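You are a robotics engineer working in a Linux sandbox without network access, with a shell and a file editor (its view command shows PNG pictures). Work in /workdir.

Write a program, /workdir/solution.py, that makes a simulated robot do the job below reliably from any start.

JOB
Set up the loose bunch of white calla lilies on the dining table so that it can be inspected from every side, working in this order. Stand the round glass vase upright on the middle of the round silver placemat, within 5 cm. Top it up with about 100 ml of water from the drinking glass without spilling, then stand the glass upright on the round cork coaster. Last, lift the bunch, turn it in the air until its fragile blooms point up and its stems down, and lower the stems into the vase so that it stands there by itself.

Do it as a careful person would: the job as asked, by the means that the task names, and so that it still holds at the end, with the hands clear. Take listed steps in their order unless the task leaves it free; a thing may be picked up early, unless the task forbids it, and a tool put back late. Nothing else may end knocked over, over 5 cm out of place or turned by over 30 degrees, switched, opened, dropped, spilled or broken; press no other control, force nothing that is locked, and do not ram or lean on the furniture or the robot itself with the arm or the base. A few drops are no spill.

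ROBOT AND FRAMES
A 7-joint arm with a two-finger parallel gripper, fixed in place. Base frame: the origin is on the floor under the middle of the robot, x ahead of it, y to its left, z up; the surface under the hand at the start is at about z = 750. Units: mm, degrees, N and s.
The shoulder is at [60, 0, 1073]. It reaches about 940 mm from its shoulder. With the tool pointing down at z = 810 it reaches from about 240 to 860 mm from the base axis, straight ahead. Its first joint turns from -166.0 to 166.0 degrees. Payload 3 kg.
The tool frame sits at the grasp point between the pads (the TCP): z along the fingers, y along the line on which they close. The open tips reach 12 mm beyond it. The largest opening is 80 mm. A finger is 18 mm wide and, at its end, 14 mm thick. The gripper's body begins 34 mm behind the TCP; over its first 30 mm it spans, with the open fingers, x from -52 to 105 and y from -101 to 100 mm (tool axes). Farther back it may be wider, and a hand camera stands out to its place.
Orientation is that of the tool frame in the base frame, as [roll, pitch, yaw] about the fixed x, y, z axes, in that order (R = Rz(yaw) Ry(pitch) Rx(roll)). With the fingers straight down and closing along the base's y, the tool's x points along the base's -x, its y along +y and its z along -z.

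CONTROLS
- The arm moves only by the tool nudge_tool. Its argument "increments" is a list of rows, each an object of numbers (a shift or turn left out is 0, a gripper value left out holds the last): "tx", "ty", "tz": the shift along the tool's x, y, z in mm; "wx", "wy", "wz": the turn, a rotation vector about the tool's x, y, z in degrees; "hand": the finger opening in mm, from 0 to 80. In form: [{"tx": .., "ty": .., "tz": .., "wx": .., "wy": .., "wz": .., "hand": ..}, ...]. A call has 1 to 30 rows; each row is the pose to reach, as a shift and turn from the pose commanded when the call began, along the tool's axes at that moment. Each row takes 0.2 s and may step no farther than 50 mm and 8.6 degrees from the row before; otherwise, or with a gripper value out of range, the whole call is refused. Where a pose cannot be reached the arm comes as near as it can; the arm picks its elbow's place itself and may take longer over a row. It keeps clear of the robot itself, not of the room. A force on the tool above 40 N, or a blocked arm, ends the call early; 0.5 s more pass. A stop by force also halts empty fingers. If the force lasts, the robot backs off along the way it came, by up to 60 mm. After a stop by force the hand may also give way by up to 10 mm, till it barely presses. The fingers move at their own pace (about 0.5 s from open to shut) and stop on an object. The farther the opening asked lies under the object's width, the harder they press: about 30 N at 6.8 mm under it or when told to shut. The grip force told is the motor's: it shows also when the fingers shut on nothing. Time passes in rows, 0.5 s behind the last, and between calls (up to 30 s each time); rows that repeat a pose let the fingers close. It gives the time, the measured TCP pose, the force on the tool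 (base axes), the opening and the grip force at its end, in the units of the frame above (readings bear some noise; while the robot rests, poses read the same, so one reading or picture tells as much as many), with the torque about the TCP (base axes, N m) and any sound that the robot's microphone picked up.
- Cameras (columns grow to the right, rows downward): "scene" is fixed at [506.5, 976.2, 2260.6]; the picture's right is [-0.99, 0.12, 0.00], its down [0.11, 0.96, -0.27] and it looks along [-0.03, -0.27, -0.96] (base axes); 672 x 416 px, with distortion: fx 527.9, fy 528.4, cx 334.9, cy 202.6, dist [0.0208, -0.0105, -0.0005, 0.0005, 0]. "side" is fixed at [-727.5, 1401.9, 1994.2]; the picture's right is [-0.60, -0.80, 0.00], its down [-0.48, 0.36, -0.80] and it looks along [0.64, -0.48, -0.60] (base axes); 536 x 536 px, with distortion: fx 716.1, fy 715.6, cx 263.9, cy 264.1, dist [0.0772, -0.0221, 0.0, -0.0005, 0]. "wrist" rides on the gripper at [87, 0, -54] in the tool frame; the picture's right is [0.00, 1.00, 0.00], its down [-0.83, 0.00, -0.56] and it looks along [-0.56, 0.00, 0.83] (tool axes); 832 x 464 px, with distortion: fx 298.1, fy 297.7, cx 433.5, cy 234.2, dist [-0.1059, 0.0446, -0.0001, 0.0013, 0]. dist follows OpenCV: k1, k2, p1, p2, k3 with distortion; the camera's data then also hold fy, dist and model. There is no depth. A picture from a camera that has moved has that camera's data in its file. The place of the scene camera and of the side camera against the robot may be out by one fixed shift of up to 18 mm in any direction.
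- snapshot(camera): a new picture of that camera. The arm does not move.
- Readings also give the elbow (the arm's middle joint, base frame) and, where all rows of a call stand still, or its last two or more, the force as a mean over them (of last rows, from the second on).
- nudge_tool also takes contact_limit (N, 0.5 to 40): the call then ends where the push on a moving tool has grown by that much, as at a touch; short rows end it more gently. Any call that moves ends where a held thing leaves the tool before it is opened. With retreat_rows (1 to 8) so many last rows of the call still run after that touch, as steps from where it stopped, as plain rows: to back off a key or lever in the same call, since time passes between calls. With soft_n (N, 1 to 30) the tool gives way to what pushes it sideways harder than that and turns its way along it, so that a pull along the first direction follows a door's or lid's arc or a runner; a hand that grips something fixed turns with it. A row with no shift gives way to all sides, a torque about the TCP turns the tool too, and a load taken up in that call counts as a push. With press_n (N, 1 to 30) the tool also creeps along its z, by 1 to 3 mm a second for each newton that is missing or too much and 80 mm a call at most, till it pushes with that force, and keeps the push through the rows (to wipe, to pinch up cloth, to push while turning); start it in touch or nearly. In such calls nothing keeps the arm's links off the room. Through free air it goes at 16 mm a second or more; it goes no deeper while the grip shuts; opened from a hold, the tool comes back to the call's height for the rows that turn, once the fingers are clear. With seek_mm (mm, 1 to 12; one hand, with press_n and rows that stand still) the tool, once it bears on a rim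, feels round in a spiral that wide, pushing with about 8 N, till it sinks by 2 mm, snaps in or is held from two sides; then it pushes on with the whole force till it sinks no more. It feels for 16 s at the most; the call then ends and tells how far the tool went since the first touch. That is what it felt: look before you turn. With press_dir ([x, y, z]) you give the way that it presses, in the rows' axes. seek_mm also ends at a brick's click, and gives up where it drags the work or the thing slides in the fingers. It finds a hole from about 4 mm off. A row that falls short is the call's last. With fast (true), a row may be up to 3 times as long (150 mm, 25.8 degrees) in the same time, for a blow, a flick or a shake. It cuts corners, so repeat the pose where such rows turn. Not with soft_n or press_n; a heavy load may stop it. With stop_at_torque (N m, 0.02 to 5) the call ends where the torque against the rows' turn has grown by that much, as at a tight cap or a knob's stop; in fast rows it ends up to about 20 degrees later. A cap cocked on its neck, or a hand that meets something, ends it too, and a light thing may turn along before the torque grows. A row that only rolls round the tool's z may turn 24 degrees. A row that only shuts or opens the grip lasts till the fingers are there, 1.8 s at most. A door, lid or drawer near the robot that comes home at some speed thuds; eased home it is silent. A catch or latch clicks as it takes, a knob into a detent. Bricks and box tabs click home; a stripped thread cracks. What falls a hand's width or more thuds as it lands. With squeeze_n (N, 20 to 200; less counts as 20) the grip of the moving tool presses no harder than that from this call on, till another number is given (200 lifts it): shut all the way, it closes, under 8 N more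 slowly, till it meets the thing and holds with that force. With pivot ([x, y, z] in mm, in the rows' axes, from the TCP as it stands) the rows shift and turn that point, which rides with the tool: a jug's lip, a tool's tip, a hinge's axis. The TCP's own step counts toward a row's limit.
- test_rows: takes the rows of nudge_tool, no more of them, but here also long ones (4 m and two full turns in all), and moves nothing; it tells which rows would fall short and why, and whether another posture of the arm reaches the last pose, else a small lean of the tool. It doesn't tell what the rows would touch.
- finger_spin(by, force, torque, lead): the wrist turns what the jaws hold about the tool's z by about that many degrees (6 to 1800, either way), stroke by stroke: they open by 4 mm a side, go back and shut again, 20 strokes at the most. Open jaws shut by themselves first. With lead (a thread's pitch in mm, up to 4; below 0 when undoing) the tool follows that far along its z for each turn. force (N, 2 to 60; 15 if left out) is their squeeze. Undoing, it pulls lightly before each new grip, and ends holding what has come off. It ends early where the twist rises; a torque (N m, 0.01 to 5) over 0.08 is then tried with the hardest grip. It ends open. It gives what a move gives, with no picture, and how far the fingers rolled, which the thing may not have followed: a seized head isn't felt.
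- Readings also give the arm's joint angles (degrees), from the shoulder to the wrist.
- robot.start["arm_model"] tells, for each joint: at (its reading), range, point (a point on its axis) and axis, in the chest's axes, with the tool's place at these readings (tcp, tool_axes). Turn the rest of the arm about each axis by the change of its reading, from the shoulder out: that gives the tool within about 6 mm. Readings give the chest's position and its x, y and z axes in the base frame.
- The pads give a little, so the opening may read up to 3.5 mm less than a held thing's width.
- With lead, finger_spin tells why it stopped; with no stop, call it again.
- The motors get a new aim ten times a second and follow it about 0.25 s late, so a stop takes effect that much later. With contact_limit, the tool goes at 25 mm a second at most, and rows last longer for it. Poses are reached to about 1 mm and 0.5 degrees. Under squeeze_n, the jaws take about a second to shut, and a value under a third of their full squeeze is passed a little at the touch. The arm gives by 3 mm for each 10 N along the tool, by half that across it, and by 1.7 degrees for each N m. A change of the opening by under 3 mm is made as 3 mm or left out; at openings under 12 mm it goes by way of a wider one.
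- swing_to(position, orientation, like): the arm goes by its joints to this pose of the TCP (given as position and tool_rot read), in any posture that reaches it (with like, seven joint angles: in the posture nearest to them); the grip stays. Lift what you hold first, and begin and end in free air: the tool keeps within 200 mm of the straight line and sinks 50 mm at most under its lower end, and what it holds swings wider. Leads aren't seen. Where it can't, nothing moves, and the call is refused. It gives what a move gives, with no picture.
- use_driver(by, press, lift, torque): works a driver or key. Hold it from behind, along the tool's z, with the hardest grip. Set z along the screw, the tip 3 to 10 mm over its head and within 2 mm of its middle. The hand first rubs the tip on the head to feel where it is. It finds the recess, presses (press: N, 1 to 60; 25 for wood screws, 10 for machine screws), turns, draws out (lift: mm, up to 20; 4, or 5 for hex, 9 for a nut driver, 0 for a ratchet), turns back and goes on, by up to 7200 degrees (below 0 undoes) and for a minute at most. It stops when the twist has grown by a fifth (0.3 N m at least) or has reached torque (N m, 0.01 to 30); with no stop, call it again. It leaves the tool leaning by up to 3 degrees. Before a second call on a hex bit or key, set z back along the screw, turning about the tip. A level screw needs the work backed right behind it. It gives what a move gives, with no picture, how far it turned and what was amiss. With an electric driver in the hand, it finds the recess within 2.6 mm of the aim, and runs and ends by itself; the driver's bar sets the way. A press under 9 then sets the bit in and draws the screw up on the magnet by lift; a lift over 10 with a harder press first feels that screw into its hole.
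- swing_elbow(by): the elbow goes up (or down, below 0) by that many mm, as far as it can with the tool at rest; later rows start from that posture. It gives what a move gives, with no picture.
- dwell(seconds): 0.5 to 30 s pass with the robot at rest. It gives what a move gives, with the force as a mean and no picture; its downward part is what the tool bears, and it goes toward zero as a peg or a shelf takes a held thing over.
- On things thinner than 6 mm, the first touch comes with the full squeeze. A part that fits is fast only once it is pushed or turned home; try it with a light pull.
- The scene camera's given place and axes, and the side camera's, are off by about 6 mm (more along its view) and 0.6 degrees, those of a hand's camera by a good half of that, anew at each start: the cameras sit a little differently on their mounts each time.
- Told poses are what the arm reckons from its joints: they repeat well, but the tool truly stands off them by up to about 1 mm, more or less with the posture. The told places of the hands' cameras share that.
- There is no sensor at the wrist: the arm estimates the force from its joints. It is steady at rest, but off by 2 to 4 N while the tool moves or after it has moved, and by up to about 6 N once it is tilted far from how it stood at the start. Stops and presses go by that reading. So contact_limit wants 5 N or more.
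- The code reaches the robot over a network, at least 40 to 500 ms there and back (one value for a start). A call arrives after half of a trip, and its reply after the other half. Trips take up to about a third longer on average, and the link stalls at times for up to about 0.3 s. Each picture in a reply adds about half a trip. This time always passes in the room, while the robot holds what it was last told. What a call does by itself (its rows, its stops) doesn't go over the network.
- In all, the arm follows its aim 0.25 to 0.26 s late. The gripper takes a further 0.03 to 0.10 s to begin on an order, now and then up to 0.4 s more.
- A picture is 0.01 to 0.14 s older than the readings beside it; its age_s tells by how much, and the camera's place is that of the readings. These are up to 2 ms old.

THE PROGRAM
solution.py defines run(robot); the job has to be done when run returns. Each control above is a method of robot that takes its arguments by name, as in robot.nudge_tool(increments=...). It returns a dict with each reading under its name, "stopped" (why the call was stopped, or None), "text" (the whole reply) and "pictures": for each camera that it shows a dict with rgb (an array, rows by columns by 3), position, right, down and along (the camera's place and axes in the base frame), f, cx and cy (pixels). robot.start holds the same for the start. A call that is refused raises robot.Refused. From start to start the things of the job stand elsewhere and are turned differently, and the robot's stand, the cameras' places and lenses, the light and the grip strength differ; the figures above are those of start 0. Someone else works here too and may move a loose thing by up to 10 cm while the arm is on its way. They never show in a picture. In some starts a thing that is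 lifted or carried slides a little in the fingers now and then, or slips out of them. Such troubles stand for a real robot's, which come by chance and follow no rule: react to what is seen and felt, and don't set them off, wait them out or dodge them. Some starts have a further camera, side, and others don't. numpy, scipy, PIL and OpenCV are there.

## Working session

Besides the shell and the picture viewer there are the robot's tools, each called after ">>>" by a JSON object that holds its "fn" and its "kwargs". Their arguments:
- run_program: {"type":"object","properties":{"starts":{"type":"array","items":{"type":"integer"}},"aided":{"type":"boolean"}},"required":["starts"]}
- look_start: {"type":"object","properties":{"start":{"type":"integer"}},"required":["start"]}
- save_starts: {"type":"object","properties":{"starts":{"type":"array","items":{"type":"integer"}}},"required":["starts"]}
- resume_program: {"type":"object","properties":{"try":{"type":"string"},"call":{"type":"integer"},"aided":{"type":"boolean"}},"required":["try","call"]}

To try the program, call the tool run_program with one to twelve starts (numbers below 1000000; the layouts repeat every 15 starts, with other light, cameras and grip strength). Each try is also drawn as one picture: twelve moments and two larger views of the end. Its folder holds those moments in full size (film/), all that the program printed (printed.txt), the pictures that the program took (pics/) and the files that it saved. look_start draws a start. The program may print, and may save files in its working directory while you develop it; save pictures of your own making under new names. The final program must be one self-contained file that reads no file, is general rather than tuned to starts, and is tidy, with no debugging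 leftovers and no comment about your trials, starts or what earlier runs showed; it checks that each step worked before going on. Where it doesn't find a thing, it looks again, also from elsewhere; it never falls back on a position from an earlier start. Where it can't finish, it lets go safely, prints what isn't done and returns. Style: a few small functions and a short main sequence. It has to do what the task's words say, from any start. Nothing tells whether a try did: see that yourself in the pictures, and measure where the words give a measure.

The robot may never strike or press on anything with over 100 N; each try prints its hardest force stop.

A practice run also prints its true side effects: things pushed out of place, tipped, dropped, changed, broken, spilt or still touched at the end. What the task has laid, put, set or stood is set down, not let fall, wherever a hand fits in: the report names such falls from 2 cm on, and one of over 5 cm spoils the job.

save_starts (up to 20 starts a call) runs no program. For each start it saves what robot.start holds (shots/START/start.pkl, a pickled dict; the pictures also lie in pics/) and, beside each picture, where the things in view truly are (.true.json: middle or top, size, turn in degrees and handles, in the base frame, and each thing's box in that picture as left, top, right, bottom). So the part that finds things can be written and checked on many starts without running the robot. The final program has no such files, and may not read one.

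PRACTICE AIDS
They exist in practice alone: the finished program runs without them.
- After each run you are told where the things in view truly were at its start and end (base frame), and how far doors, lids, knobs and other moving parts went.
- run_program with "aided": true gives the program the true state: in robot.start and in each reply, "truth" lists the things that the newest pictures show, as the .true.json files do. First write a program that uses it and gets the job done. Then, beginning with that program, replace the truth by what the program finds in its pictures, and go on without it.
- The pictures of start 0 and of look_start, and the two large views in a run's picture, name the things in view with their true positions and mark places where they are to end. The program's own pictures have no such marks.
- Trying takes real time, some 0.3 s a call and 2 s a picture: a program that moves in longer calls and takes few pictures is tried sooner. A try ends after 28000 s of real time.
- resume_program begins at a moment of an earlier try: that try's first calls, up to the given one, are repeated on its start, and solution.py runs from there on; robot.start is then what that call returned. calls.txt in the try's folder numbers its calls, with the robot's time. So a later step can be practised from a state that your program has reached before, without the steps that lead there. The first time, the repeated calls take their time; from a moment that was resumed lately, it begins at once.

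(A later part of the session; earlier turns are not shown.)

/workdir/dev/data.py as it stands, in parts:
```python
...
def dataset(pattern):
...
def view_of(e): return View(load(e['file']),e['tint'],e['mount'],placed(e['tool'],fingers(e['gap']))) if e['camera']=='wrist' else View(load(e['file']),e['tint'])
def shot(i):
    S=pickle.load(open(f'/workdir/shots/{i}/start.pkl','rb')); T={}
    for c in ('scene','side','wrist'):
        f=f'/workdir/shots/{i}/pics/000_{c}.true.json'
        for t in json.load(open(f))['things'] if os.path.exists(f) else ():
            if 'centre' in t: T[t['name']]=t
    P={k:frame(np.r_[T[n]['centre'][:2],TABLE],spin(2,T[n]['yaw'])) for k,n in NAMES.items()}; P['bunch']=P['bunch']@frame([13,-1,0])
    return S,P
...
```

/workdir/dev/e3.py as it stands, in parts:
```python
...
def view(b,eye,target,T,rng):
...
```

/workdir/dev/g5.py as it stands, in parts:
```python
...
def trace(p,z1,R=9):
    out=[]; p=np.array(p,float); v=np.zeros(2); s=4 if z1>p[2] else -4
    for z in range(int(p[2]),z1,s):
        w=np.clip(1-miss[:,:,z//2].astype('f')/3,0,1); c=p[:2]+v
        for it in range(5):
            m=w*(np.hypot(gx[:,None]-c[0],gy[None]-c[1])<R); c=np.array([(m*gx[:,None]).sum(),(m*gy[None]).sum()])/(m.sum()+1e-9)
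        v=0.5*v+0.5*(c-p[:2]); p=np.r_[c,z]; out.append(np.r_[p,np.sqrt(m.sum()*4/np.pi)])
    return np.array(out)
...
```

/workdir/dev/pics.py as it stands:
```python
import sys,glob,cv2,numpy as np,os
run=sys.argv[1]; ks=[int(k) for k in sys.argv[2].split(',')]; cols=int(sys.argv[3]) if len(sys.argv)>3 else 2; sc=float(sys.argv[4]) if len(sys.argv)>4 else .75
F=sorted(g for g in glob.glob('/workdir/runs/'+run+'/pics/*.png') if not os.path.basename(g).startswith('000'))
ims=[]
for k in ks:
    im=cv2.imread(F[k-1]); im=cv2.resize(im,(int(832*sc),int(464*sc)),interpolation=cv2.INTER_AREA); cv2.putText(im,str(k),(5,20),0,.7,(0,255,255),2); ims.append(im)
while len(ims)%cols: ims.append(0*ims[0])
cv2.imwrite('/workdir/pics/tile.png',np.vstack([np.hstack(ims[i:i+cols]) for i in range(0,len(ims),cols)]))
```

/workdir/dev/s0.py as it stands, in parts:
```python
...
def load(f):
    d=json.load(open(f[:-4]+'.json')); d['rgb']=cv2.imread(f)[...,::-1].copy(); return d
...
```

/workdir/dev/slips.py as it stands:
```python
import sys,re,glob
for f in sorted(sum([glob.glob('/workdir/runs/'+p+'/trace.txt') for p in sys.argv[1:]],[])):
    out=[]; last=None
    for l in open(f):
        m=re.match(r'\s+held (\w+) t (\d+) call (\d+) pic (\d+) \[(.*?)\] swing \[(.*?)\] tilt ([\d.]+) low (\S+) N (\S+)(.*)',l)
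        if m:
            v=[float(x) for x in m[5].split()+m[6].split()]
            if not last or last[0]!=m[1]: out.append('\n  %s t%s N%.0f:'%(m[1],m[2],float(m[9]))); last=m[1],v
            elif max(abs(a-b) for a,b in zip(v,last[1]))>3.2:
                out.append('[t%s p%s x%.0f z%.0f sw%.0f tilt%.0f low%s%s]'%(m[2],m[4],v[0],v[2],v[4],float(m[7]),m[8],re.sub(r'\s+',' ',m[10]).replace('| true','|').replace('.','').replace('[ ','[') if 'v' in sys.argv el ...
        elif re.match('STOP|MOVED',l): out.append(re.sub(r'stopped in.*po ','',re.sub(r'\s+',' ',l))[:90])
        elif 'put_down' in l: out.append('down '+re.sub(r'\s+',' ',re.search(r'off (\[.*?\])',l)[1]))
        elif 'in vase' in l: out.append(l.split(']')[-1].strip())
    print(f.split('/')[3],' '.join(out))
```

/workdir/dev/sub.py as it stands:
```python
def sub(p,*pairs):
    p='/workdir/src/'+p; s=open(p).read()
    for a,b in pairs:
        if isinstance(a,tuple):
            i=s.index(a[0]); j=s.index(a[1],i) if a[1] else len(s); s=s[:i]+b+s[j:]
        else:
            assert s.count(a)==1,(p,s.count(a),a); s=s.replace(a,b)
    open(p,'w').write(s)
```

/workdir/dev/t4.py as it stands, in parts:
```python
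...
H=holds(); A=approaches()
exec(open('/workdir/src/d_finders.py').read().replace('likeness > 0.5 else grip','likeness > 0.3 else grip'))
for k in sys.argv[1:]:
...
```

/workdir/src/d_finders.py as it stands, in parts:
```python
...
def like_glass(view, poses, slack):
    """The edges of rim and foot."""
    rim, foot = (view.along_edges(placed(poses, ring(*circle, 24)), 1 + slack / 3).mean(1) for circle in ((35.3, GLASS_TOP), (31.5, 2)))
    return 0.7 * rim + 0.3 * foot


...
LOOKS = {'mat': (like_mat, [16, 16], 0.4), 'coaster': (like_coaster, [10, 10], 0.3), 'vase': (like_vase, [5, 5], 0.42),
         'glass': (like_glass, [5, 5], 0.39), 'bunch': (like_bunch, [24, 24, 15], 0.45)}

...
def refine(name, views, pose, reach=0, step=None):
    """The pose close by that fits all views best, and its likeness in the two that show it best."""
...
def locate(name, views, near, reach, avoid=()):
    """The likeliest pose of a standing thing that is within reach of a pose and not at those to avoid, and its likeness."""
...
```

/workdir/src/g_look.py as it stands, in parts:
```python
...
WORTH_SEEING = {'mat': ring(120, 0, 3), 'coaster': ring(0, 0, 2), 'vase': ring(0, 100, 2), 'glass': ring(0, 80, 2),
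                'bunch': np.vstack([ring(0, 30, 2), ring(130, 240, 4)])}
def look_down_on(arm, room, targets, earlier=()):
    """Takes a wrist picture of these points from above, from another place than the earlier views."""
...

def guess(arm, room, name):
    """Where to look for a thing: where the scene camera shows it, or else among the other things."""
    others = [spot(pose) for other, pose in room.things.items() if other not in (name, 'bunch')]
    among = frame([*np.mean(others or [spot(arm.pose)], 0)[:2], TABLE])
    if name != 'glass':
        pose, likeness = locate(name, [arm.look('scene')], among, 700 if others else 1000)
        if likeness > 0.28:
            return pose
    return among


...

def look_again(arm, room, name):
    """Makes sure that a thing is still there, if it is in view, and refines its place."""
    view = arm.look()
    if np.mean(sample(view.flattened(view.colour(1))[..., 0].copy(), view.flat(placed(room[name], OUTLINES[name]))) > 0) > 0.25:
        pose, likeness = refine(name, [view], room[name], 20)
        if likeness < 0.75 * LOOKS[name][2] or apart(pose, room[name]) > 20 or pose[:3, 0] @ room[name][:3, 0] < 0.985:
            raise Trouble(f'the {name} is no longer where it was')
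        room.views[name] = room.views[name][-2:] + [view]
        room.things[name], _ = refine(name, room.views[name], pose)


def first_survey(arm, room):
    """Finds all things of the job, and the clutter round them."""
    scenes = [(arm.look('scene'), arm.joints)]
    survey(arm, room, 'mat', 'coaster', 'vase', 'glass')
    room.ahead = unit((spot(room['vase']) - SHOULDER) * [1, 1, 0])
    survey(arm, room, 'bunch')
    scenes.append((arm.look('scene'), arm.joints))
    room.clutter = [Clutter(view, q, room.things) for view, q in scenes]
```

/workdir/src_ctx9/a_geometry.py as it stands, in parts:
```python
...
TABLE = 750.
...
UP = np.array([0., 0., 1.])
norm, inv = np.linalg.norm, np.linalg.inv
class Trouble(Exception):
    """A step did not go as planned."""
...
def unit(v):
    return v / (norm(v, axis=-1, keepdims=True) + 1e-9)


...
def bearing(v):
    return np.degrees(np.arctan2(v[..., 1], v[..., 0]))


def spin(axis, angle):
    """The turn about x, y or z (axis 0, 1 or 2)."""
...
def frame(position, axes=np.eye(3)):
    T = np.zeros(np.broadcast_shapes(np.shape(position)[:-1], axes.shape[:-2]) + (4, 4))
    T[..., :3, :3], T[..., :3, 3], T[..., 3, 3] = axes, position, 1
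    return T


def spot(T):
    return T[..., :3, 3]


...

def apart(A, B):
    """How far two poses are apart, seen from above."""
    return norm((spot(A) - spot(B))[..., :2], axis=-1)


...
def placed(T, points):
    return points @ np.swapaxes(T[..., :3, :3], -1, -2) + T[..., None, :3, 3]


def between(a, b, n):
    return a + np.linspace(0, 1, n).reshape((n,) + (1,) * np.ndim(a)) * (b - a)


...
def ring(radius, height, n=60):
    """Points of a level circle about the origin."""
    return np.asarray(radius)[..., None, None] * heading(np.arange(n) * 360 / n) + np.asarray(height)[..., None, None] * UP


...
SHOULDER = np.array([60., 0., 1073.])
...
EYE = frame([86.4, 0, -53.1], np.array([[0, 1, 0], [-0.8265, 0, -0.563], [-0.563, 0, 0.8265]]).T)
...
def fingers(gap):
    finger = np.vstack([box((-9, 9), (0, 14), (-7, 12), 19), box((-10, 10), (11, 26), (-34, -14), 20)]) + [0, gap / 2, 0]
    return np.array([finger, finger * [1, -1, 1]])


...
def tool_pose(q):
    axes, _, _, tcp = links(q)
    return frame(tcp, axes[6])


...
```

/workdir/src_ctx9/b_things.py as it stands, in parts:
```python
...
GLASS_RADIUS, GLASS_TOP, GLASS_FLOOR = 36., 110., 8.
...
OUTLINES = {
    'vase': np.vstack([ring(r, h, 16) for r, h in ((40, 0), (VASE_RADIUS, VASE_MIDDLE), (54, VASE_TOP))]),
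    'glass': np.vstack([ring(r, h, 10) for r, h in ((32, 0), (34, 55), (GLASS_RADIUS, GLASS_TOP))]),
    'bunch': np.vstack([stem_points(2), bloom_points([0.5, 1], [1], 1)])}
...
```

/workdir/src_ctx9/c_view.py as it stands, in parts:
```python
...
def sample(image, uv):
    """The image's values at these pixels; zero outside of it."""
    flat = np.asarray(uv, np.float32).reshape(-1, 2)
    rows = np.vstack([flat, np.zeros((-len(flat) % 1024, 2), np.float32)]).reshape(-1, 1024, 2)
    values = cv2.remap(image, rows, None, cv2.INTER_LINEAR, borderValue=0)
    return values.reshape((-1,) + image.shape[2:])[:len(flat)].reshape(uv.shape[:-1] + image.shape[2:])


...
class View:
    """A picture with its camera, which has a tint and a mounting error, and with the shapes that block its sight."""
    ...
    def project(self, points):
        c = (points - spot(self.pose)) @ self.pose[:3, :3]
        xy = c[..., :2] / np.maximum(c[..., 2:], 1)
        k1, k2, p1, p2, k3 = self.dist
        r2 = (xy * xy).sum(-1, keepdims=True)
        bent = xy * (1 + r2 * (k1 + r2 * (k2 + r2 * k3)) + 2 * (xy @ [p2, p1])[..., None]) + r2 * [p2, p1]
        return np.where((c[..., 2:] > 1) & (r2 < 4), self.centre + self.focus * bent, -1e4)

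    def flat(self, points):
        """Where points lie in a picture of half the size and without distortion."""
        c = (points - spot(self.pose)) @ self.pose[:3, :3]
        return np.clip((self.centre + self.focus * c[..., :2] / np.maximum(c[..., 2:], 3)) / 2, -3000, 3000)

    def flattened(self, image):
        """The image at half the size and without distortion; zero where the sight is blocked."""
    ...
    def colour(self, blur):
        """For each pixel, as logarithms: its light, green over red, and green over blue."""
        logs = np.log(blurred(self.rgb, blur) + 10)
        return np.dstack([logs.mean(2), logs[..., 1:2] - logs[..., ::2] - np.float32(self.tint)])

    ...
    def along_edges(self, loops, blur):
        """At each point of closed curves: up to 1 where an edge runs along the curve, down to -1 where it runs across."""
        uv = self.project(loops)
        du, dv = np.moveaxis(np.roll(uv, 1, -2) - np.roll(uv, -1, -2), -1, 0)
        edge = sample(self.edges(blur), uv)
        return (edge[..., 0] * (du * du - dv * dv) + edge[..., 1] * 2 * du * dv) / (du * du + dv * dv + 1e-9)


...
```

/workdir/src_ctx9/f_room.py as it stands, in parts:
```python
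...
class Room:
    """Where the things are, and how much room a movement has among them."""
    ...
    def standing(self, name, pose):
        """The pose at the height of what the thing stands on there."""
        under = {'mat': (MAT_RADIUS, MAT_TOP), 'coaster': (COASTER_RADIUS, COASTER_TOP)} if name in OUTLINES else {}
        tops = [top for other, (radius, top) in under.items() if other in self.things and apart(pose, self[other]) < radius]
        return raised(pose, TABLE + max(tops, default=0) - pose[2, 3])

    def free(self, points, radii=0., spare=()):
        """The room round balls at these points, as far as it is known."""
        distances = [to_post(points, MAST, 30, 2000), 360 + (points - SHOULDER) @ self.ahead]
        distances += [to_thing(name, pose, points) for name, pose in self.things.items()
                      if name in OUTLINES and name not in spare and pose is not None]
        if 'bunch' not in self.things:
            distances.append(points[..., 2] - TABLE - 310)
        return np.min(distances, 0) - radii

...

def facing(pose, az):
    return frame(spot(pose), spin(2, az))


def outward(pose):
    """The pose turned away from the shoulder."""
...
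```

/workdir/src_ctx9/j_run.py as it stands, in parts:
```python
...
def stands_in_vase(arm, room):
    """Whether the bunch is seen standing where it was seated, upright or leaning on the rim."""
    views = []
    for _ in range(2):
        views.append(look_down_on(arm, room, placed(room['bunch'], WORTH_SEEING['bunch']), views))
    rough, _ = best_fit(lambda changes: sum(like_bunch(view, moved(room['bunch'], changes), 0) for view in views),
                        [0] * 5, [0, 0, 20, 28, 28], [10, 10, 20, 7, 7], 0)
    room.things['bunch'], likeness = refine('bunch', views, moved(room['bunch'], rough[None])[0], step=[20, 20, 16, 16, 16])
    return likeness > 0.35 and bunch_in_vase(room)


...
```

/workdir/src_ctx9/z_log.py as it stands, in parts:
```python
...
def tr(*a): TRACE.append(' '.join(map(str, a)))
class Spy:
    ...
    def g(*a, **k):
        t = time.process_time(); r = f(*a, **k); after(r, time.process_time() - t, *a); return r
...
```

View /workdir/pics/tile_a.png

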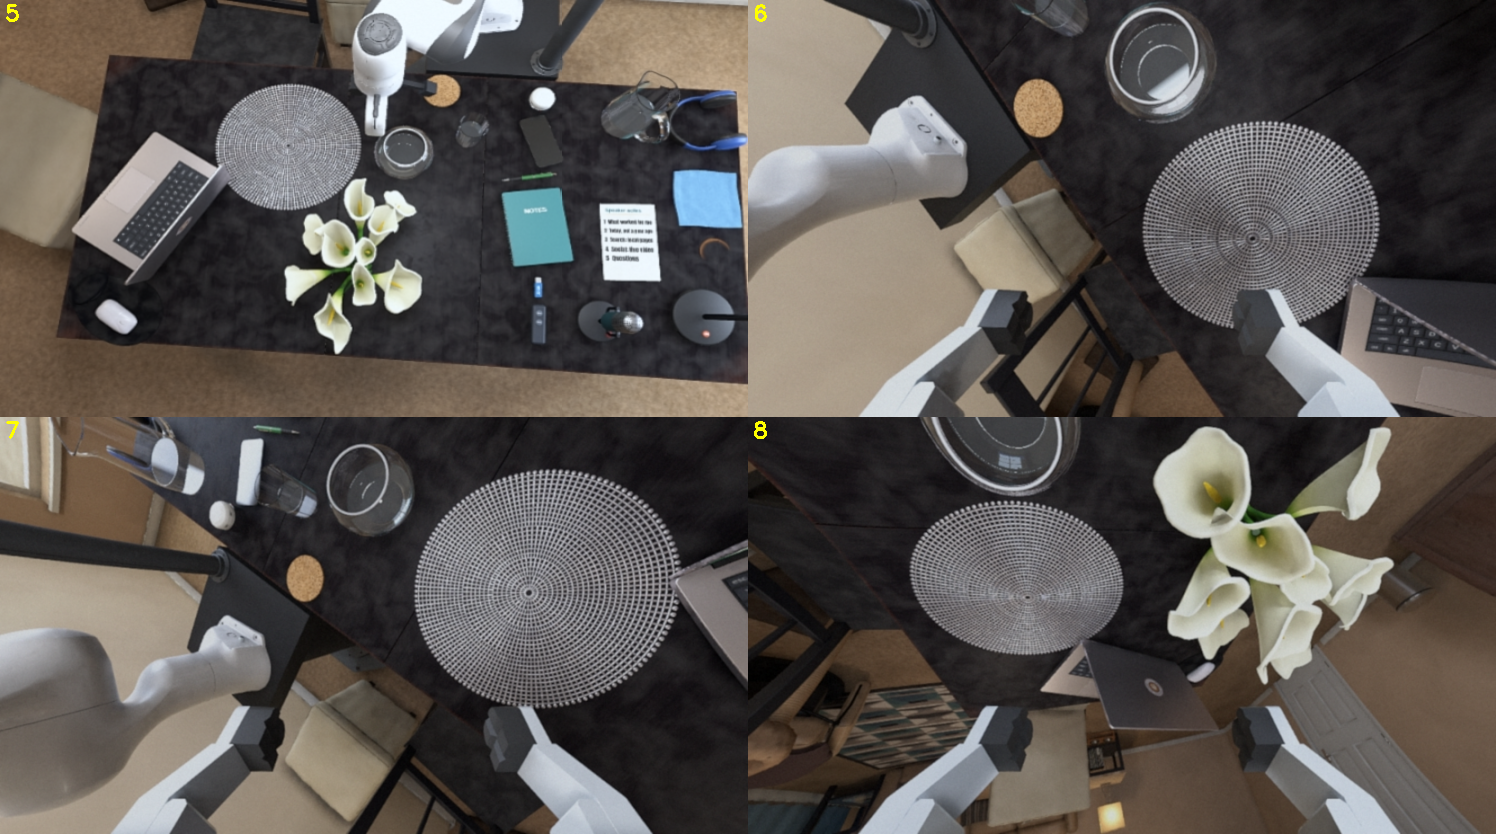

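View /workdir/pics/tile_b.png

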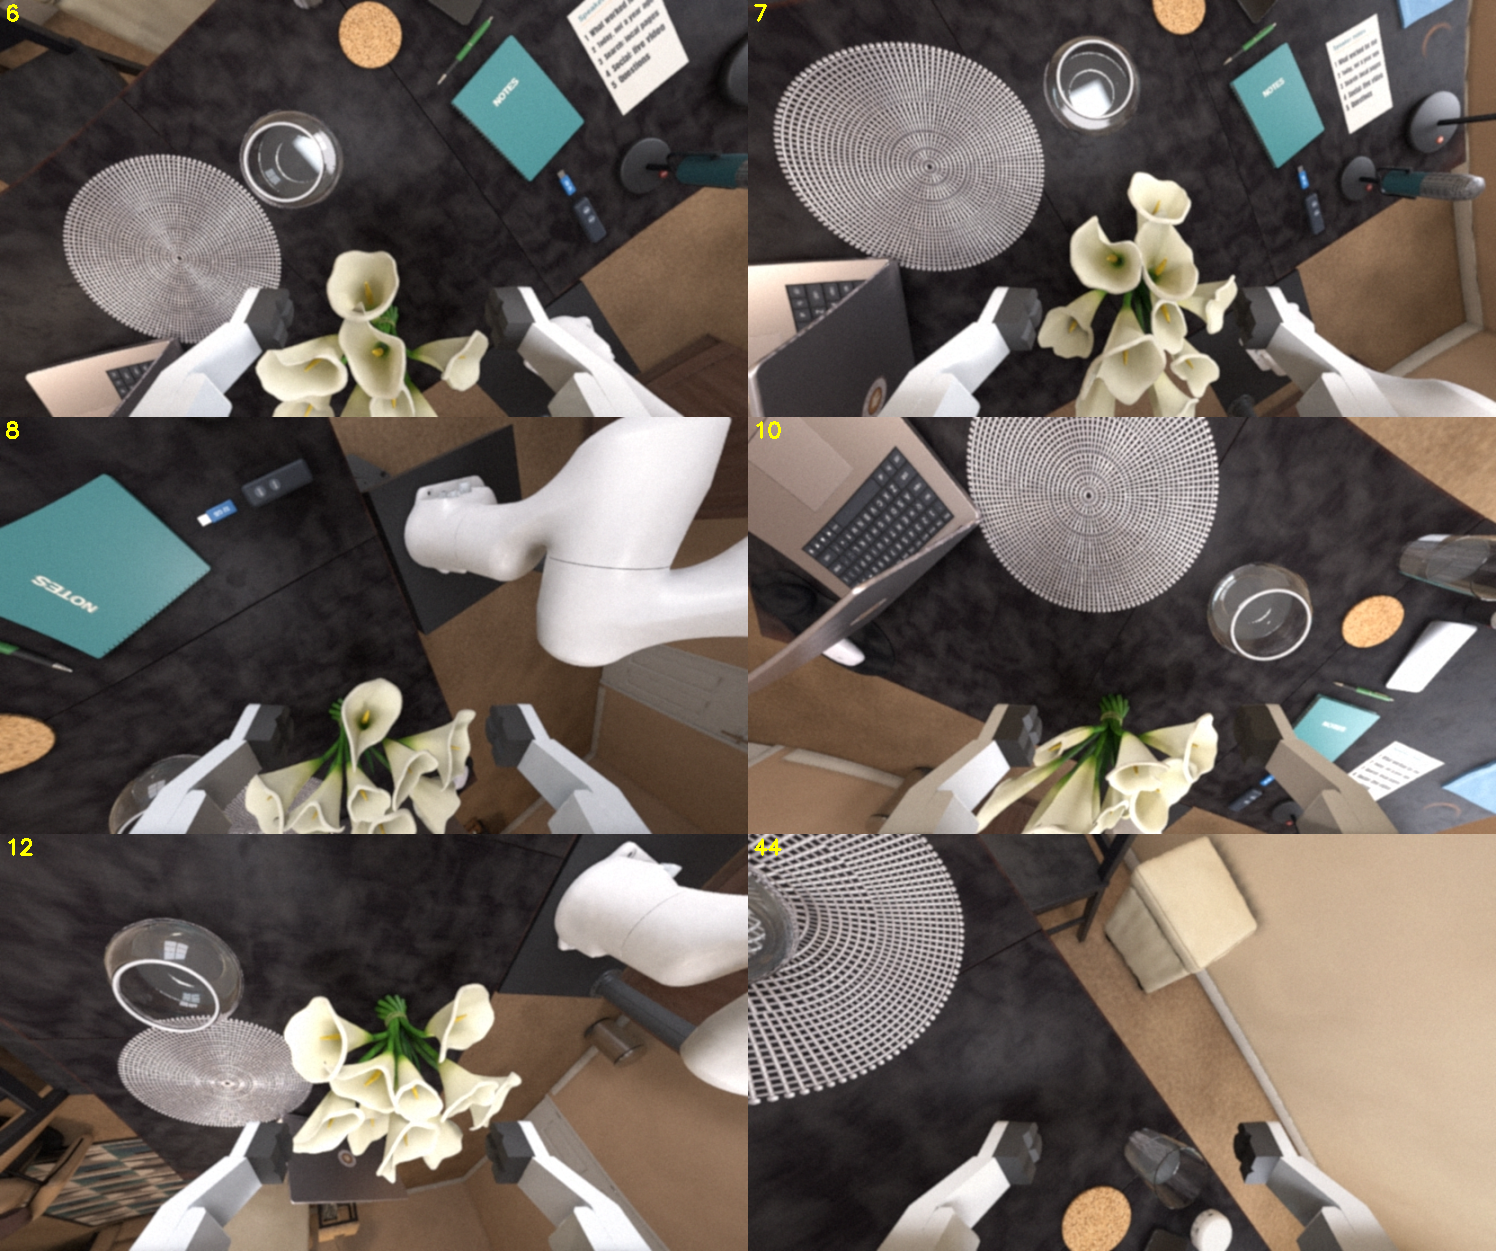

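```bash
cd /workdir; export OMP_NUM_THREADS=1 OPENBLAS_NUM_THREADS=1; cat > dev/gl1.py <<'EOF'
exec(open('/workdir/dev/data.py').read())
import re
def glass_runs(pattern='035_* 036_* 043_* 045_* 054_* 055_*'):
    L=dataset(pattern); out=[]
    for r in sorted({e['run'] for e in L}):
        E=[e for e in L if e['run']==r]; n=int(r.split('start')[1]); _,P=shot(n if os.path.exists(f'/workdir/shots/{n}') else 42 if n%15==12 else n%15)
        k=[i for i,e in enumerate(E) if e['tag']=='glass'][0]
        a=re.findall(r'again pic \d+ gl \[(.*?)\]',open(f'/workdir/runs/{r}/trace.txt').read())
        if a and norm(np.array(a[0].split(),float)[:2]-spot(P['glass'])[:2])>12: print('differs',r,a[0],spot(P['glass'])); continue
        out.append((r,P,[e for e in E[:k] if e['camera']=='wrist' and e['gap']>40 and e['p'][2]>1020],[e for e in E if e['camera']=='scene'][0]))
    return out
if __name__=='__main__':
    G=glass_runs(); pickle.dump(G,open('/tmp/glass_runs.pkl','wb')); print(len(G),sum(len(g[2]) for g in G))
    for i in list(range(15))+[27,42]:
        _,P=shot(i); print(i,spot(P['glass'])[:2],'to coaster %d vase %d middle %d'%(apart(P['glass'],P['coaster']),apart(P['glass'],P['vase']),apart(P['glass'],(P['vase']+P['coaster'])/2)))
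    rows=[]
    for r,P,W,S in G:
        for e in W:
            v=view_of(e); uv=v.project(placed(P['glass'],OUTLINES['glass']))
            if (sample(v.flattened(v.colour(1))[...,0].copy(),v.flat(placed(P['glass'],OUTLINES['glass'])))>0).all():
                ray=spot(v.pose)-spot(P['glass'])-UP*110; rows.append([norm(ray),np.degrees(np.arcsin(ray[2]/norm(ray))),refine('glass',[v],P['glass'],5)[1]])
    rows=np.array(rows)
    for a,b in ((0,350),(350,450),(450,550),(550,700),(700,2000)):
        for c,d in ((0,30),(30,45),(45,60),(60,90)):
            m=(rows[:,0]>=a)&(rows[:,0]<b)&(rows[:,1]>=c)&(rows[:,1]<d)
            if m.sum(): print(a,b,c,d,m.sum(),np.percentile(rows[m,2],[0,10,50]).round(2))
    print('scene',np.sort([refine('glass',[view_of(S)],P['glass'],25)[1] for r,P,W,S in G]).round(2))
EOF
timeout 570 python3 dev/gl1.py
```

```text
58 701
0 [178. 259.] to coaster 148 vase 274 middle 196
1 [262. 411.] to coaster 169 vase 139 middle 114
2 [ 44. 427.] to coaster 160 vase 181 middle 125
3 [257. 369.] to coaster 160 vase 141 middle 61
4 [199. 349.] to coaster 202 vase 151 middle 154
5 [ 354. -152.] to coaster 197 vase 146 middle 115
6 [264. 275.] to coaster 247 vase 225 middle 225
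7 [ 58. 333.] to coaster 146 vase 225 middle 167
8 [254. 293.] to coaster 182 vase 207 middle 155
9 [259. 362.] to coaster 179 vase 138 middle 125
10 [ 326. -155.] to coaster 178 vase 174 middle 143
11 [356. 308.] to coaster 186 vase 197 middle 148
12 [944. -27.] to coaster 120 vase 269 middle 173
13 [114. 465.] to coaster 184 vase 150 middle 115
14 [151. 372.] to coaster 127 vase 128 middle 72
27 [944. -27.] to coaster 120 vase 269 middle 173
42 [944. -27.] to coaster 120 vase 269 middle 173
0 350 45 60 20 [0.44 0.45 0.52]
0 350 60 90 62 [0.37 0.49 0.53]
350 450 0 30 5 [0.56 0.56 0.6 ]
350 450 30 45 22 [0.33 0.37 0.44]
350 450 45 60 64 [0.33 0.39 0.47]
350 450 60 90 76 [0.37 0.41 0.48]
450 550 0 30 1 [0.49 0.49 0.49]
450 550 30 45 19 [0.24 0.33 0.44]
450 550 45 60 12 [0.33 0.37 0.41]
450 550 60 90 1 [0.47 0.47 0.47]
550 700 0 30 3 [0.32 0.34 0.44]
550 700 30 45 19 [0.29 0.3  0.41]
700 2000 0 30 13 [0.23 0.39 0.46]
700 2000 30 45 1 [0.54 0.54 0.54]
scene [0.19 0.2  0.22 0.23 0.23 0.23 0.24 0.26 0.26 0.28 0.28 0.28 0.29 0.29
 0.3  0.3  0.31 0.31 0.31 0.32 0.33 0.34 0.34 0.34 0.35 0.35 0.35 0.36
 0.36 0.36 0.36 0.36 0.36 0.37 0.37 0.38 0.38 0.38 0.39 0.39 0.39 0.4
 0.4  0.4  0.4  0.41 0.41 0.42 0.42 0.42 0.43 0.44 0.47 0.47 0.49 0.49
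 0.52 0.53]
```

```bash
cd /workdir; export OMP_NUM_THREADS=1 OPENBLAS_NUM_THREADS=1; cat > dev/gl2.py <<'EOF'
exec(open('/workdir/dev/data.py').read())
G=pickle.load(open('/tmp/glass_runs.pkl','rb'))
def feats(view,poses,slack):
    rim,foot=(view.along_edges(placed(poses,ring(*c,24)),1+slack/3) for c in ((35.3,GLASS_TOP),(31.5,2)))
    return rim,foot
def steep(view,poses): return unit(spot(view.pose)-spot(poses)-UP*GLASS_TOP)[:,2]
def V0(view,poses,slack):
    rim,foot=feats(view,poses,slack); return .7*rim.mean(1)+.3*foot.mean(1)
def V1(view,poses,slack): return V0(view,poses,slack)*np.clip(steep(view,poses)/.6,0,1)
def V2(view,poses,slack):
    rim,foot=feats(view,poses,slack); pairs=rim.reshape(-1,2,4,3).mean((1,3))
    return (.35*rim.mean(1)+.35*pairs.min(1)+.3*foot.mean(1))*np.clip(steep(view,poses)/.6,0,1)
def sides(view,poses,slack):
    out=np.cross(UP,unit((spot(poses)-spot(view.pose))*[1,1,0])); h=np.linspace(5,105,8)[:,None]
    P=spot(poses)[:,None,None]+h*UP+np.array([1,-1])[:,None,None]*out[:,None,None]*(31.5+.04*h)
    return view.along_edges(P,1+slack/3)[...,1:-1].mean((1,2))
def dark(view,poses):
    light=sample(view.colour(2),view.project(placed(poses,ring(65,0,10))))[...,0]
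    return np.clip((4.9-np.median(light,1))/.4,0,1)
def V3(view,poses,slack):
    rim,foot=feats(view,poses,slack); return (.55*rim.mean(1)+.2*foot.mean(1)+.25*sides(view,poses,slack))*np.clip(steep(view,poses)/.6,0,1)
def V4(view,poses,slack): return V1(view,poses,slack)*dark(view,poses)
def V5(view,poses,slack): return V3(view,poses,slack)*dark(view,poses)
def visible(v,T): return (sample(v.flattened(v.colour(1))[...,0].copy(),v.flat(placed(T,OUTLINES['glass'])))>0).all() and norm(spot(v.pose)-spot(T))<680
def test(f):
    LOOKS['glass']=(f,[5,5],.39); tr=[];fa=[];t=time.time()
    for r,P,W,S in G:
        T=P['glass']; W=W[:16]; V=[view_of(e) for e in W]; good=[v for v in V if visible(v,T)]
        for k in range(0,len(good)-1,2): tr.append(refine('glass',good[k:k+2],T,5)[1])
        for k in range(0,len(V)-2,4):
            p,s=locate('glass',V[k:k+3],P['coaster'],450,[T,P['vase'],P['mat']])
            if apart(p,T)>20: fa.append((round(s,2),r[4:],k,*spot(p)[:2].round().astype(int).tolist()))
    fa.sort(reverse=True); print(f.__name__,len(tr),'true',np.percentile(tr,[0,3,10,50]).round(2),'false',np.percentile([a[0] for a in fa],[100,97,90,50]).round(2),fa[:4],'%.0fs'%(time.time()-t),flush=True)
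if __name__=='__main__':
    for k in sys.argv[1:]: test(globals()[k])
EOF
(timeout 570 python3 dev/gl2.py V0 V2 V4 > /tmp/o1.txt 2>&1 &) ; timeout 570 python3 dev/gl2.py V1 V3 V5 > /tmp/o2.txt 2>&1; cat /tmp/o1.txt /tmp/o2.txt
```

```text
V0 126 true [0.32 0.35 0.38 0.46] false [0.51 0.38 0.34 0.28] [(np.float64(0.51), 'start72', 0, 709, 8), (np.float64(0.45), 'start35', 0, 307, -60), (np.float64(0.42), 'start72', 12, 770, 56), (np.float64(0.39), 'start87', 8, 777, 26)] 98s
V2 126 true [0.26 0.31 0.34 0.42] false [0.47 0.34 0.32 0.24] [(np.float64(0.47), 'start72', 0, 710, 9), (np.float64(0.42), 'start35', 0, 308, -60), (np.float64(0.39), 'start72', 12, 769, 56), (np.float64(0.37), 'start87', 8, 778, 26)] 103s
V4 126 true [0.32 0.35 0.37 0.46] false [0.51 0.38 0.34 0.27] [(np.float64(0.51), 'start72', 0, 709, 8), (np.float64(0.45), 'start35', 0, 307, -60), (np.float64(0.42), 'start72', 12, 770, 56), (np.float64(0.39), 'start87', 8, 777, 26)] 118s
V1 126 true [0.32 0.35 0.37 0.46] false [0.51 0.38 0.34 0.28] [(np.float64(0.51), 'start72', 0, 709, 8), (np.float64(0.45), 'start35', 0, 307, -60), (np.float64(0.42), 'start74', 4, 89, 396), (np.float64(0.42), 'start72', 12, 770, 56)] 97s
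V3 126 true [0.37 0.41 0.43 0.49] false [0.39 0.34 0.3  0.26] [(np.float64(0.39), 'start72', 0, 710, 8), (np.float64(0.38), 'start35', 0, 308, -59), (np.float64(0.35), 'start87', 0, 541, 273), (np.float64(0.35), 'start23', 0, 95, 377)] 119s
V5 126 true [0.37 0.41 0.43 0.49] false [0.39 0.33 0.3  0.25] [(np.float64(0.39), 'start72', 0, 710, 8), (np.float64(0.38), 'start35', 0, 308, -59), (np.float64(0.35), 'start23', 0, 95, 377), (np.float64(0.35), 'start102', 0, 545, 227)] 137s
```

```bash
cd /workdir; export OMP_NUM_THREADS=1 OPENBLAS_NUM_THREADS=1; cat > dev/gl3.py <<'EOF'
exec(open('/workdir/dev/gl2.py').read().split("if __name__")[0])
def parts(view,poses,slack):
    rim,foot=feats(view,poses,slack); return rim.mean(1),foot.mean(1),sides(view,poses,slack)
def A(view,poses,slack):
    r,f,s=parts(view,poses,slack); return .55*r+.2*f+.25*s
def B(view,poses,slack):
    r,f,s=parts(view,poses,slack); return .45*r+.2*f+.35*s
def C(view,poses,slack):
    r,f,s=parts(view,poses,slack); return .4*np.minimum(r,.6)+.25*np.minimum(f,.6)+.35*np.minimum(s,.6)
def D(view,poses,slack):
    r,f,s=parts(view,poses,slack); return .4*r+.2*f+.2*s+.2*np.minimum(r,s)
def E(view,poses,slack): return B(view,poses,slack)*np.clip(steep(view,poses)/.6,0,1)
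def F(view,poses,slack):
    r,f,s=parts(view,poses,slack); return .3*r+.3*f+.4*s
for k in sys.argv[1:]: test(globals()[k])
EOF
(timeout 570 python3 dev/gl3.py A C E > /tmp/o1.txt 2>&1 &) ; timeout 570 python3 dev/gl3.py B D F > /tmp/o2.txt 2>&1; sleep 10; cat /tmp/o1.txt /tmp/o2.txt | sed 's/np.float64//g'
```

```text
A 126 true [0.37 0.42 0.43 0.5 ] false [0.39 0.35 0.3  0.26] [((0.39), 'start72', 0, 710, 8), ((0.38), 'start35', 0, 308, -59), ((0.35), 'start87', 0, 541, 273), ((0.35), 'start72', 8, 498, 260)] 117s
C 126 true [0.36 0.39 0.43 0.48] false [0.36 0.33 0.29 0.23] [((0.36), 'start102', 0, 545, 228), ((0.35), 'start87', 0, 541, 273), ((0.35), 'start72', 8, 497, 260), ((0.33), 'start72', 0, 557, 310)] 120s
E 126 true [0.37 0.4  0.45 0.5 ] false [0.37 0.34 0.3  0.25] [((0.37), 'start102', 0, 546, 227), ((0.36), 'start87', 0, 541, 273), ((0.36), 'start64', 0, 243, 186), ((0.35), 'start23', 0, 95, 377)] 121s
B 126 true [0.37 0.4  0.45 0.51] false [0.37 0.35 0.3  0.25] [((0.37), 'start102', 0, 546, 227), ((0.36), 'start87', 0, 541, 273), ((0.36), 'start64', 0, 243, 186), ((0.35), 'start72', 8, 497, 260)] 118s
D 126 true [0.36 0.37 0.41 0.49] false [0.35 0.31 0.28 0.23] [((0.35), 'start87', 0, 540, 273), ((0.35), 'start23', 0, 95, 377), ((0.33), 'start102', 0, 545, 227), ((0.32), 'start72', 8, 497, 260)] 119s
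F 126 true [0.35 0.38 0.43 0.5 ] false [0.39 0.35 0.32 0.24] [((0.39), 'start32', 0, 507, 67), ((0.37), 'start102', 0, 545, 227), ((0.36), 'start64', 0, 244, 187), ((0.35), 'start72', 8, 497, 260)] 120s
```

```bash
cd /workdir; export OMP_NUM_THREADS=1 OPENBLAS_NUM_THREADS=1; cp -r src src_055; cat > /tmp/e4.py <<'EOF'
exec(open('/workdir/dev/sub.py').read())
sub('d_finders.py',
('''    """The edges of rim and foot."""
    rim, foot = (view.along_edges(placed(poses, ring(*circle, 24)), 1 + slack / 3).mean(1) for circle in ((35.3, GLASS_TOP), (31.5, 2)))
    return 0.7 * rim + 0.3 * foot
''','''    """The edges of rim, foot and sides."""
    rim, foot = (view.along_edges(placed(poses, ring(*circle, 24)), 1 + slack / 3).mean(1) for circle in ((35.3, GLASS_TOP), (31.5, 2)))
    across = facing(poses, bearing(spot(poses) - spot(view.pose)))
    sides = (view.along_edges(placed(across, between(np.array([0, 31.7 * s, 5]), [0, 35.7 * s, 105], 8)), 1 + slack / 3) for s in (1, -1))
    return 0.45 * rim + 0.2 * foot + 0.175 * sum(side[:, 1:-1].mean(1) for side in sides)
'''),
("'glass': (like_glass, [5, 5], 0.39)","'glass': (like_glass, [5, 5], 0.41)"))
sub('f_room.py',
('''def facing(pose, az):
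    return frame(spot(pose), spin(2, az))


''',''))
sub('a_geometry.py',
('''def apart(A, B):''','''def facing(pose, az):
    return frame(spot(pose), spin(2, az))


def apart(A, B):'''))
sub('g_look.py',
(('def guess(arm, room, name):','def look_again('),'''def views_of(arm, room, targets, count):
    views = []
    for _ in range(count):
        views.append(look_down_on(arm, room, targets, views))
    return views


def not_there(room, name):
    """Round things that could be taken for this one."""
    return [room[other] for other in ('vase', 'mat') if other in room.things and name == 'glass']


def search(arm, room, name, by_scene=True):
    """The likeliest place of a thing: where the scene camera shows it, or else wide views round the other things."""
    others = [spot(room[other]) for other in ('coaster', 'vase', 'glass') if other in room.things and other != name]
    among = frame([*np.mean(others or [spot(arm.pose)], 0)[:2], TABLE])
    if by_scene and name != 'glass':
        pose, likeness = locate(name, [arm.look('scene')], among, 750 if others else 1000)
        if likeness > 0.28:
            return pose
    reach = 450 if name == 'glass' else 750
    return locate(name, views_of(arm, room, placed(among, ring(0.7 * reach, 50, 6)), 3), among, reach, not_there(room, name))[0]


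def survey(arm, room, *names):
    """Looks from above, from ever new places, until two views agree on where each of the things stands."""
    views, expected = [], {name: room[name] if name in room.things else search(arm, room, name) for name in names}
    for attempt in range(9):
        if attempt in (3, 6):
            views, expected = [], {name: search(arm, room, name, by_scene=attempt == 3) for name in expected}
        views.append(look_down_on(arm, room, np.vstack([placed(pose, WORTH_SEEING[name]) for name, pose in expected.items()]), views))
        for name in list(expected) if len(views) > 1 else ():
            pose, likeness = locate(name, views, room.standing(name, expected[name]), 140, not_there(room, name))
            if likeness > LOOKS[name][2]:
                room.things[name], _ = refine(name, views, room.standing(name, pose))
                room.views[name] = list(views)
                del expected[name]
        if not expected:
            return
    raise Trouble(f'the {next(iter(expected))} is not to be seen standing anywhere')


'''),
('''    survey(arm, room, 'mat', 'coaster', 'vase', 'glass')
    room.ahead = unit((spot(room['vase']) - SHOULDER) * [1, 1, 0])
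    survey(arm, room, 'bunch')
''','''    survey(arm, room, 'mat', 'coaster', 'vase')
    room.ahead = unit((spot(room['vase']) - SHOULDER) * [1, 1, 0])
    survey(arm, room, 'bunch')
    survey(arm, room, 'glass')
'''))
sub('j_run.py',
('''    views = []
    for _ in range(2):
        views.append(look_down_on(arm, room, placed(room['bunch'], WORTH_SEEING['bunch']), views))
''','''    views = views_of(arm, room, placed(room['bunch'], WORTH_SEEING['bunch']), 2)
'''))
EOF
python3 /tmp/e4.py; cat > dev/gl4.py <<'EOF'
exec(open('/workdir/dev/k13.py').read().split("if __name__")[0])
class FakeArm:
    def __init__(s,S): s.joints=np.array(S['joint angles'],float); s.state={'time':0}; s.p=S['pictures']['wrist']
    pose=property(lambda s:tool_pose(s.joints))
    def swing(s,*stops): s.joints=stops[-1]; s.state['time']+=3
    def look(s):
        v=View(s.p,blinds=placed(s.pose,fingers(80))); v.pose=s.pose@EYE; return v
for i in range(15):
    S,P=shot(i); g=P.pop('glass'); room=Room(spot(P['vase'])-SHOULDER,P); arm=FakeArm(S); among=frame((spot(P['vase'])+spot(P['coaster']))/2); out=[]
    for rep in range(2):
      for v in views_of(arm,room,placed(among,ring(315,50,6)),3):
        ok=(sample(v.flattened(v.colour(1))[...,0].copy(),v.flat(placed(g,OUTLINES['glass'])))>0).mean(); out.append('%3d%%/%d/%d'%(100*ok,norm(spot(v.pose)-spot(g)),v.pose[2,3]-TABLE))
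    print(i,*out)
EOF
python3 dev/gl4.py
```

```text
0 100%/471/373 100%/462/400 100%/527/388 100%/538/446 100%/490/435 100%/388/386
1 100%/502/501 100%/454/407 100%/474/365 100%/454/413 100%/483/481 100%/538/437
2 100%/511/493 100%/603/391 100%/561/420 100%/608/369 100%/511/391 100%/590/571
3 100%/488/470 100%/500/394 100%/522/409 100%/437/395 100%/491/395 100%/510/471
4 100%/415/404 100%/454/374 100%/502/449 100%/456/448 100%/462/393 100%/451/364
5 100%/467/451 100%/543/532 100%/538/442 100%/524/373 100%/580/452 100%/576/515
6 100%/435/414 100%/490/399 100%/496/374 100%/462/370 100%/491/385 100%/474/451
7 100%/459/404 100%/517/374  86%/558/394 100%/502/405 100%/524/412 100%/538/510
8  93%/524/422 100%/521/493 100%/491/391 100%/425/379 100%/459/384 100%/517/515
9 100%/469/424 100%/438/369 100%/520/502 100%/455/433 100%/446/440 100%/432/377
10 100%/527/525 100%/555/483 100%/516/427 100%/549/488 100%/530/406 100%/614/432
11 100%/538/514 100%/455/433 100%/540/506 100%/517/511 100%/426/373 100%/451/397
12 100%/498/432 100%/534/506 100%/606/518 100%/562/497 100%/610/547 100%/525/514
13 100%/574/511 100%/507/378 100%/578/371 100%/578/389 100%/506/417 100%/514/498
14 100%/424/404 100%/489/372 100%/491/460 100%/429/381 100%/426/420 100%/504/433
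```

```bash
cd /workdir; python3 - <<'EOF'
exec(open('/workdir/dev/sub.py').read())
sub('f_room.py',("        if 'bunch' not in self.things:\n","        if not self.clutter:\n"))
EOF
python3 dev/slips.py '035*' '036*' '043*' '045*' '054*' '055*' | awk '/^0/{name=$1} /bunch t/{ if ($0 ~ /\[t/) print name, $0}' | cut -c1-330; echo; python3 dev/slips.py '045*' '054*' '055*' | awk '/^0/{name=$1} /glass t/{ if ($0 ~ /\[t/) print name, $0}' | cut -c1-200
```

```text
035_start11   bunch t250 N21: [t278 p80 x47 z122 sw5 tilt4 low35] down [ 0.9 -0.4 1.1] lean 2
035_start17   bunch t350 N21: [t352 p87 x47 z122 sw-6 tilt4 low16] down [1. 0.9 1.2] lean 1
035_start18   bunch t267 N38: [t296 p85 x47 z122 sw7 tilt8 low43] STOP bunch 299.8 [649. 406. 894.] [0.6, -2.1, -4.2]  down [-0.5 1.7 -0.2] lean 2
036_start22   bunch t437 N28: [t440 p93 x47 z122 sw-12 tilt11 low10] MOVED vase [ 29. -12. 0.] in bunch t 480.2 tcp [ 354. 457. 1062.] from [513.0, 449.0, 806. STOP bunch 486.9 the force on the tool passed its limit at 40 N (the readings are from aft
036_start23   bunch t324 N35: [t343 p70 x47 z122 sw-8 tilt6 low131] [t362 p75 x47 z122 sw-11 tilt6 low71] STOP bunch 371.1 [628. 425. 888.] [3.0, 7.2, -5.4]  STOP bunch 373.6 stopped in row 7: the force on the tool changed by as much as was asked;  down [1.8 0.6 4.3] lean 2
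036_start25   bunch t276 N22: [t278 p77 x47 z122 sw-7 tilt5 low16] down [ 0.7 -1.1 1.3] lean 1
036_start27   bunch t306 N40: down [0. 0.2 0.1] [t379 p89 x-14 z122 sw7 tilt8 low140] [t386 p91 x-14 z122 sw3 tilt5 low138] [t392 p93 x-14 z122 sw7 tilt6 low72] [t394 p94 x-14 z122 sw5 tilt0 low31] STOP bunch 398.2 [698. 439. 885.] [1.4, 6.0, 0.3]  down [0.1 0.4 3.6] lean 24
036_start42   bunch t384 N42: [t406 p86 x-16 z123 sw4 tilt2 low138] [t411 p87 x-16 z123 sw-0 tilt3 low143] down [ 0.1 0. -0.8] lean 0
043_start22   bunch t410 N28: [t417 p88 x45 z138 sw-54 tilt58 low74] STOP bunch 433.5 [242. 887. 911.] [2.1, -0.6, -4.3]  [t438 p91 x44 z139 sw-40 tilt38 low18] [t443 p92 x44 z139 sw-29 tilt29 low12] STOP bunch 445.9 stopped in row 5: the held thing left the tool; the commanded pose is now
043_start27   bunch t292 N40: [t307 p79 x-14 z122 sw1 tilt5 low136] down [-0.3 -0. 0.1] lean 2
045_start46   bunch t314 N38: [t328 p77 x47 z122 sw-6 tilt4 low135] down [2.5 4.5 2.3] lean 1
045_start49   bunch t270 N33: [t275 p76 x46 z130 sw-45 tilt42 low66] STOP bunch 286.5 [299. 874. 908.] [-3.2, 0.4, 3.6]  [t303 p82 x46 z131 sw-41 tilt33 low18] [t307 p83 x46 z131 sw-32 tilt25 low13] [t312 p84 x46 z131 sw-25 tilt17 low7] [t316 p85 x46 z131 sw-15 tilt8 low1] [t320 p86 x46 z131 sw-8 tilt3 low-3] down [ 80.9 -115.2 
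045_start50   bunch t384 N40: [t401 p106 x47 z122 sw-6 tilt4 low134] down [ 3.1 -1.1 2.3] lean 0
045_start52   bunch t438 N39: [t441 p103 x47 z125 sw-11 tilt9 low8] [t451 p106 x46 z126 sw-16 tilt11 low139] STOP bunch 488.3 [336. 810. 891.] [2.4, -0.6, 2.3]  [t492 p116 x46 z126 sw-9 tilt2 low1] down [5.5 7.5 2.4] 
045_start52   bunch t602 N38: [t606 p134 x46 z130 sw12 tilt10 low5] down [ 3.8 12.2 1.7] [t670 p145 x47 z124 sw-2 tilt3 low1] down [ 0.6 -0.6 0.6] lean 2
045_start54   bunch t266 N40: [t282 p78 x47 z122 sw-6 tilt4 low134] down [1.7 2.9 1.1] lean 0
045_start57   bunch t303 N35: [t309 p71 x-16 z126 sw4 tilt1 low78] down [-0.7 -4.1 -0. ] [t390 p89 x-16 z126 sw-0 tilt0 low-3] [t399 p92 x-16 z126 sw22 tilt19 low127] STOP bunch 411.5 [400. 272. 890.] [4.5, -0.2, 0.4]  [t420 p96 x-16 z126 sw4 tilt5 low-1] [t425 p97 x-16 z126 sw7 tilt1 low-3] down [-18.3 4.9 -3.7]
054_start56   bunch t291 N42: [t321 p73 x47 z122 sw-5 tilt1 low109] down [1.6 1.7 1. ] lean 0
054_start65   bunch t254 N39: [t271 p68 x47 z123 sw-5 tilt2 low138] down [ 3.6 -1. -0.2] lean 0
055_start102   bunch t346 N26: [t363 p102 x-14 z122 sw-2 tilt1 low138] [t369 p103 x-14 z122 sw-4 tilt2 low137] down [ 2. -5.5 3. ] lean 0
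055_start69   bunch t392 N21: [t398 p84 x46 z134 sw-56 tilt55 low77]
055_start70   bunch t306 N39: [t309 p74 x47 z123 sw-15 tilt12 low10] [t332 p80 x47 z125 sw-19 tilt13 low146] [t335 p81 x47 z125 sw-25 tilt18 low147] STOP bunch 367.1 [ 828. -279. 898.] [2.5, -1.3, -3.3]  [t371 p89 x47 z125 sw-11 tilt7 low5] [t374 p90 x47 z125 sw-4 tilt2 low1] down [ 0.6 0.3 -0.8] lean 0
055_start77   bunch t437 N32: [t452 p118 x47 z122 sw-8 tilt5 low135] down [2.5 5.1 3.3] lean 0
055_start87   bunch t261 N21: [t265 p77 x-14 z122 sw-13 tilt9 low13] STOP bunch 311.4 [704. 413. 890.] [-4.1, -2.3, 5.5]  down [ 5.4 -9.6 8.9] lean 23

045_start46   glass t118 N38: [t148 p33 x-4 z58 sw-3 tilt3 low29] [t171 p40 x-6 z58 sw1 tilt46 low106] [t247 p61 x-4 z54 sw-1 tilt2 low34] [t250 p62 x-12 z52 sw4 tilt5 low33] down [-0. 0.1 -2.9] 
045_start49   glass t108 N33: [t220 p64 x-7 z56 sw-4 tilt4 low31] down [ 0.5 0.1 -1.1] 
045_start50   glass t104 N40: [t114 p27 x-7 z87 sw2 tilt1 low0] STOP glass 120.8 stopped in row 4: the force on the tool changed by as much as was asked;  STOP glass 122.1 stopped in row 3: the force 
045_start51   glass t131 N28: [t181 p38 x-10 z58 sw-1 tilt50 low110] down [-0.1 -0.1 -1.6] 
045_start52   glass t117 N39: [t125 p26 x-9 z84 sw1 tilt0 low1] down [-0.3 0.8 -0.3] [t187 p35 x-5 z57 sw0 tilt0 low-1] [t190 p36 x-4 z82 sw-0 tilt0 low3] down [ 0.7 -0.5 -0.5] [t241 p44 x-4 z56 sw0 t
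054_start56   glass t121 N42: [t139 p29 x-4 z54 sw-3 tilt4 low31] STOP glass 235.0 [173. 299. 809.] [2.3, -0.2, 1.6]  down [ 0. -0.3 0.5] 
054_start66   glass t107 N24: [t110 p25 x-7 z81 sw2 tilt0 low3] down [ 0.2 -0.3 -1.3] [t157 p33 x-7 z57 sw0 tilt0 low-1] down [-0.1 0.3 -1.7] 
054_start72   glass t143 N26: [t236 p59 x-5 z60 sw0 tilt0 low29] [t238 p60 x-4 z64 sw-2 tilt2 low24] down [0.2 0. 0.7] 
055_start69   glass t129 N22: [t131 p23 x-5 z77 sw-1 tilt1 low9] down [ 0.3 0.8 -1.1] [t192 p31 x-6 z58 sw1 tilt1 low-2] [t232 p45 x-5 z62 sw-0 tilt0 low58] down [ 0.3 -0.3 -1.7] 
055_start70   glass t113 N39: [t189 p44 x-7 z56 sw6 tilt5 low96] down [ 0.3 -0.1 -0.5] 
055_start77   glass t198 N32: [t201 p49 x-5 z84 sw-3 tilt3 low1] STOP glass 204.1 stopped in row 8: the force on the tool changed by as much as was asked;  down [ 0.1 -0.3 1. ] [t262 p57 x-4 z56 sw-0 
```

```bash
cd /workdir; sed -n 218,232p runs/055_start69/calls.txt | tr '\n' ';'; python3 dev/pics.py 055_start69 83,84,85,86,87,88 3 0.55
```

```text
218 395.1 s nudge_tool;219 395.5 s snapshot;220 398.5 s nudge_tool;221 398.9 s snapshot;222 405.0 s nudge_tool;223 406.1 s nudge_tool;224 407.8 s nudge_tool;225 409.5 s nudge_tool;226 411.4 s nudge_tool;227 413.8 s nudge_tool;228 416.7 s nudge_tool;229 421.8 s nudge_tool;230 424.0 s swing_to;231 426.0 s swing_to;232 428.0 s swing_to;
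```

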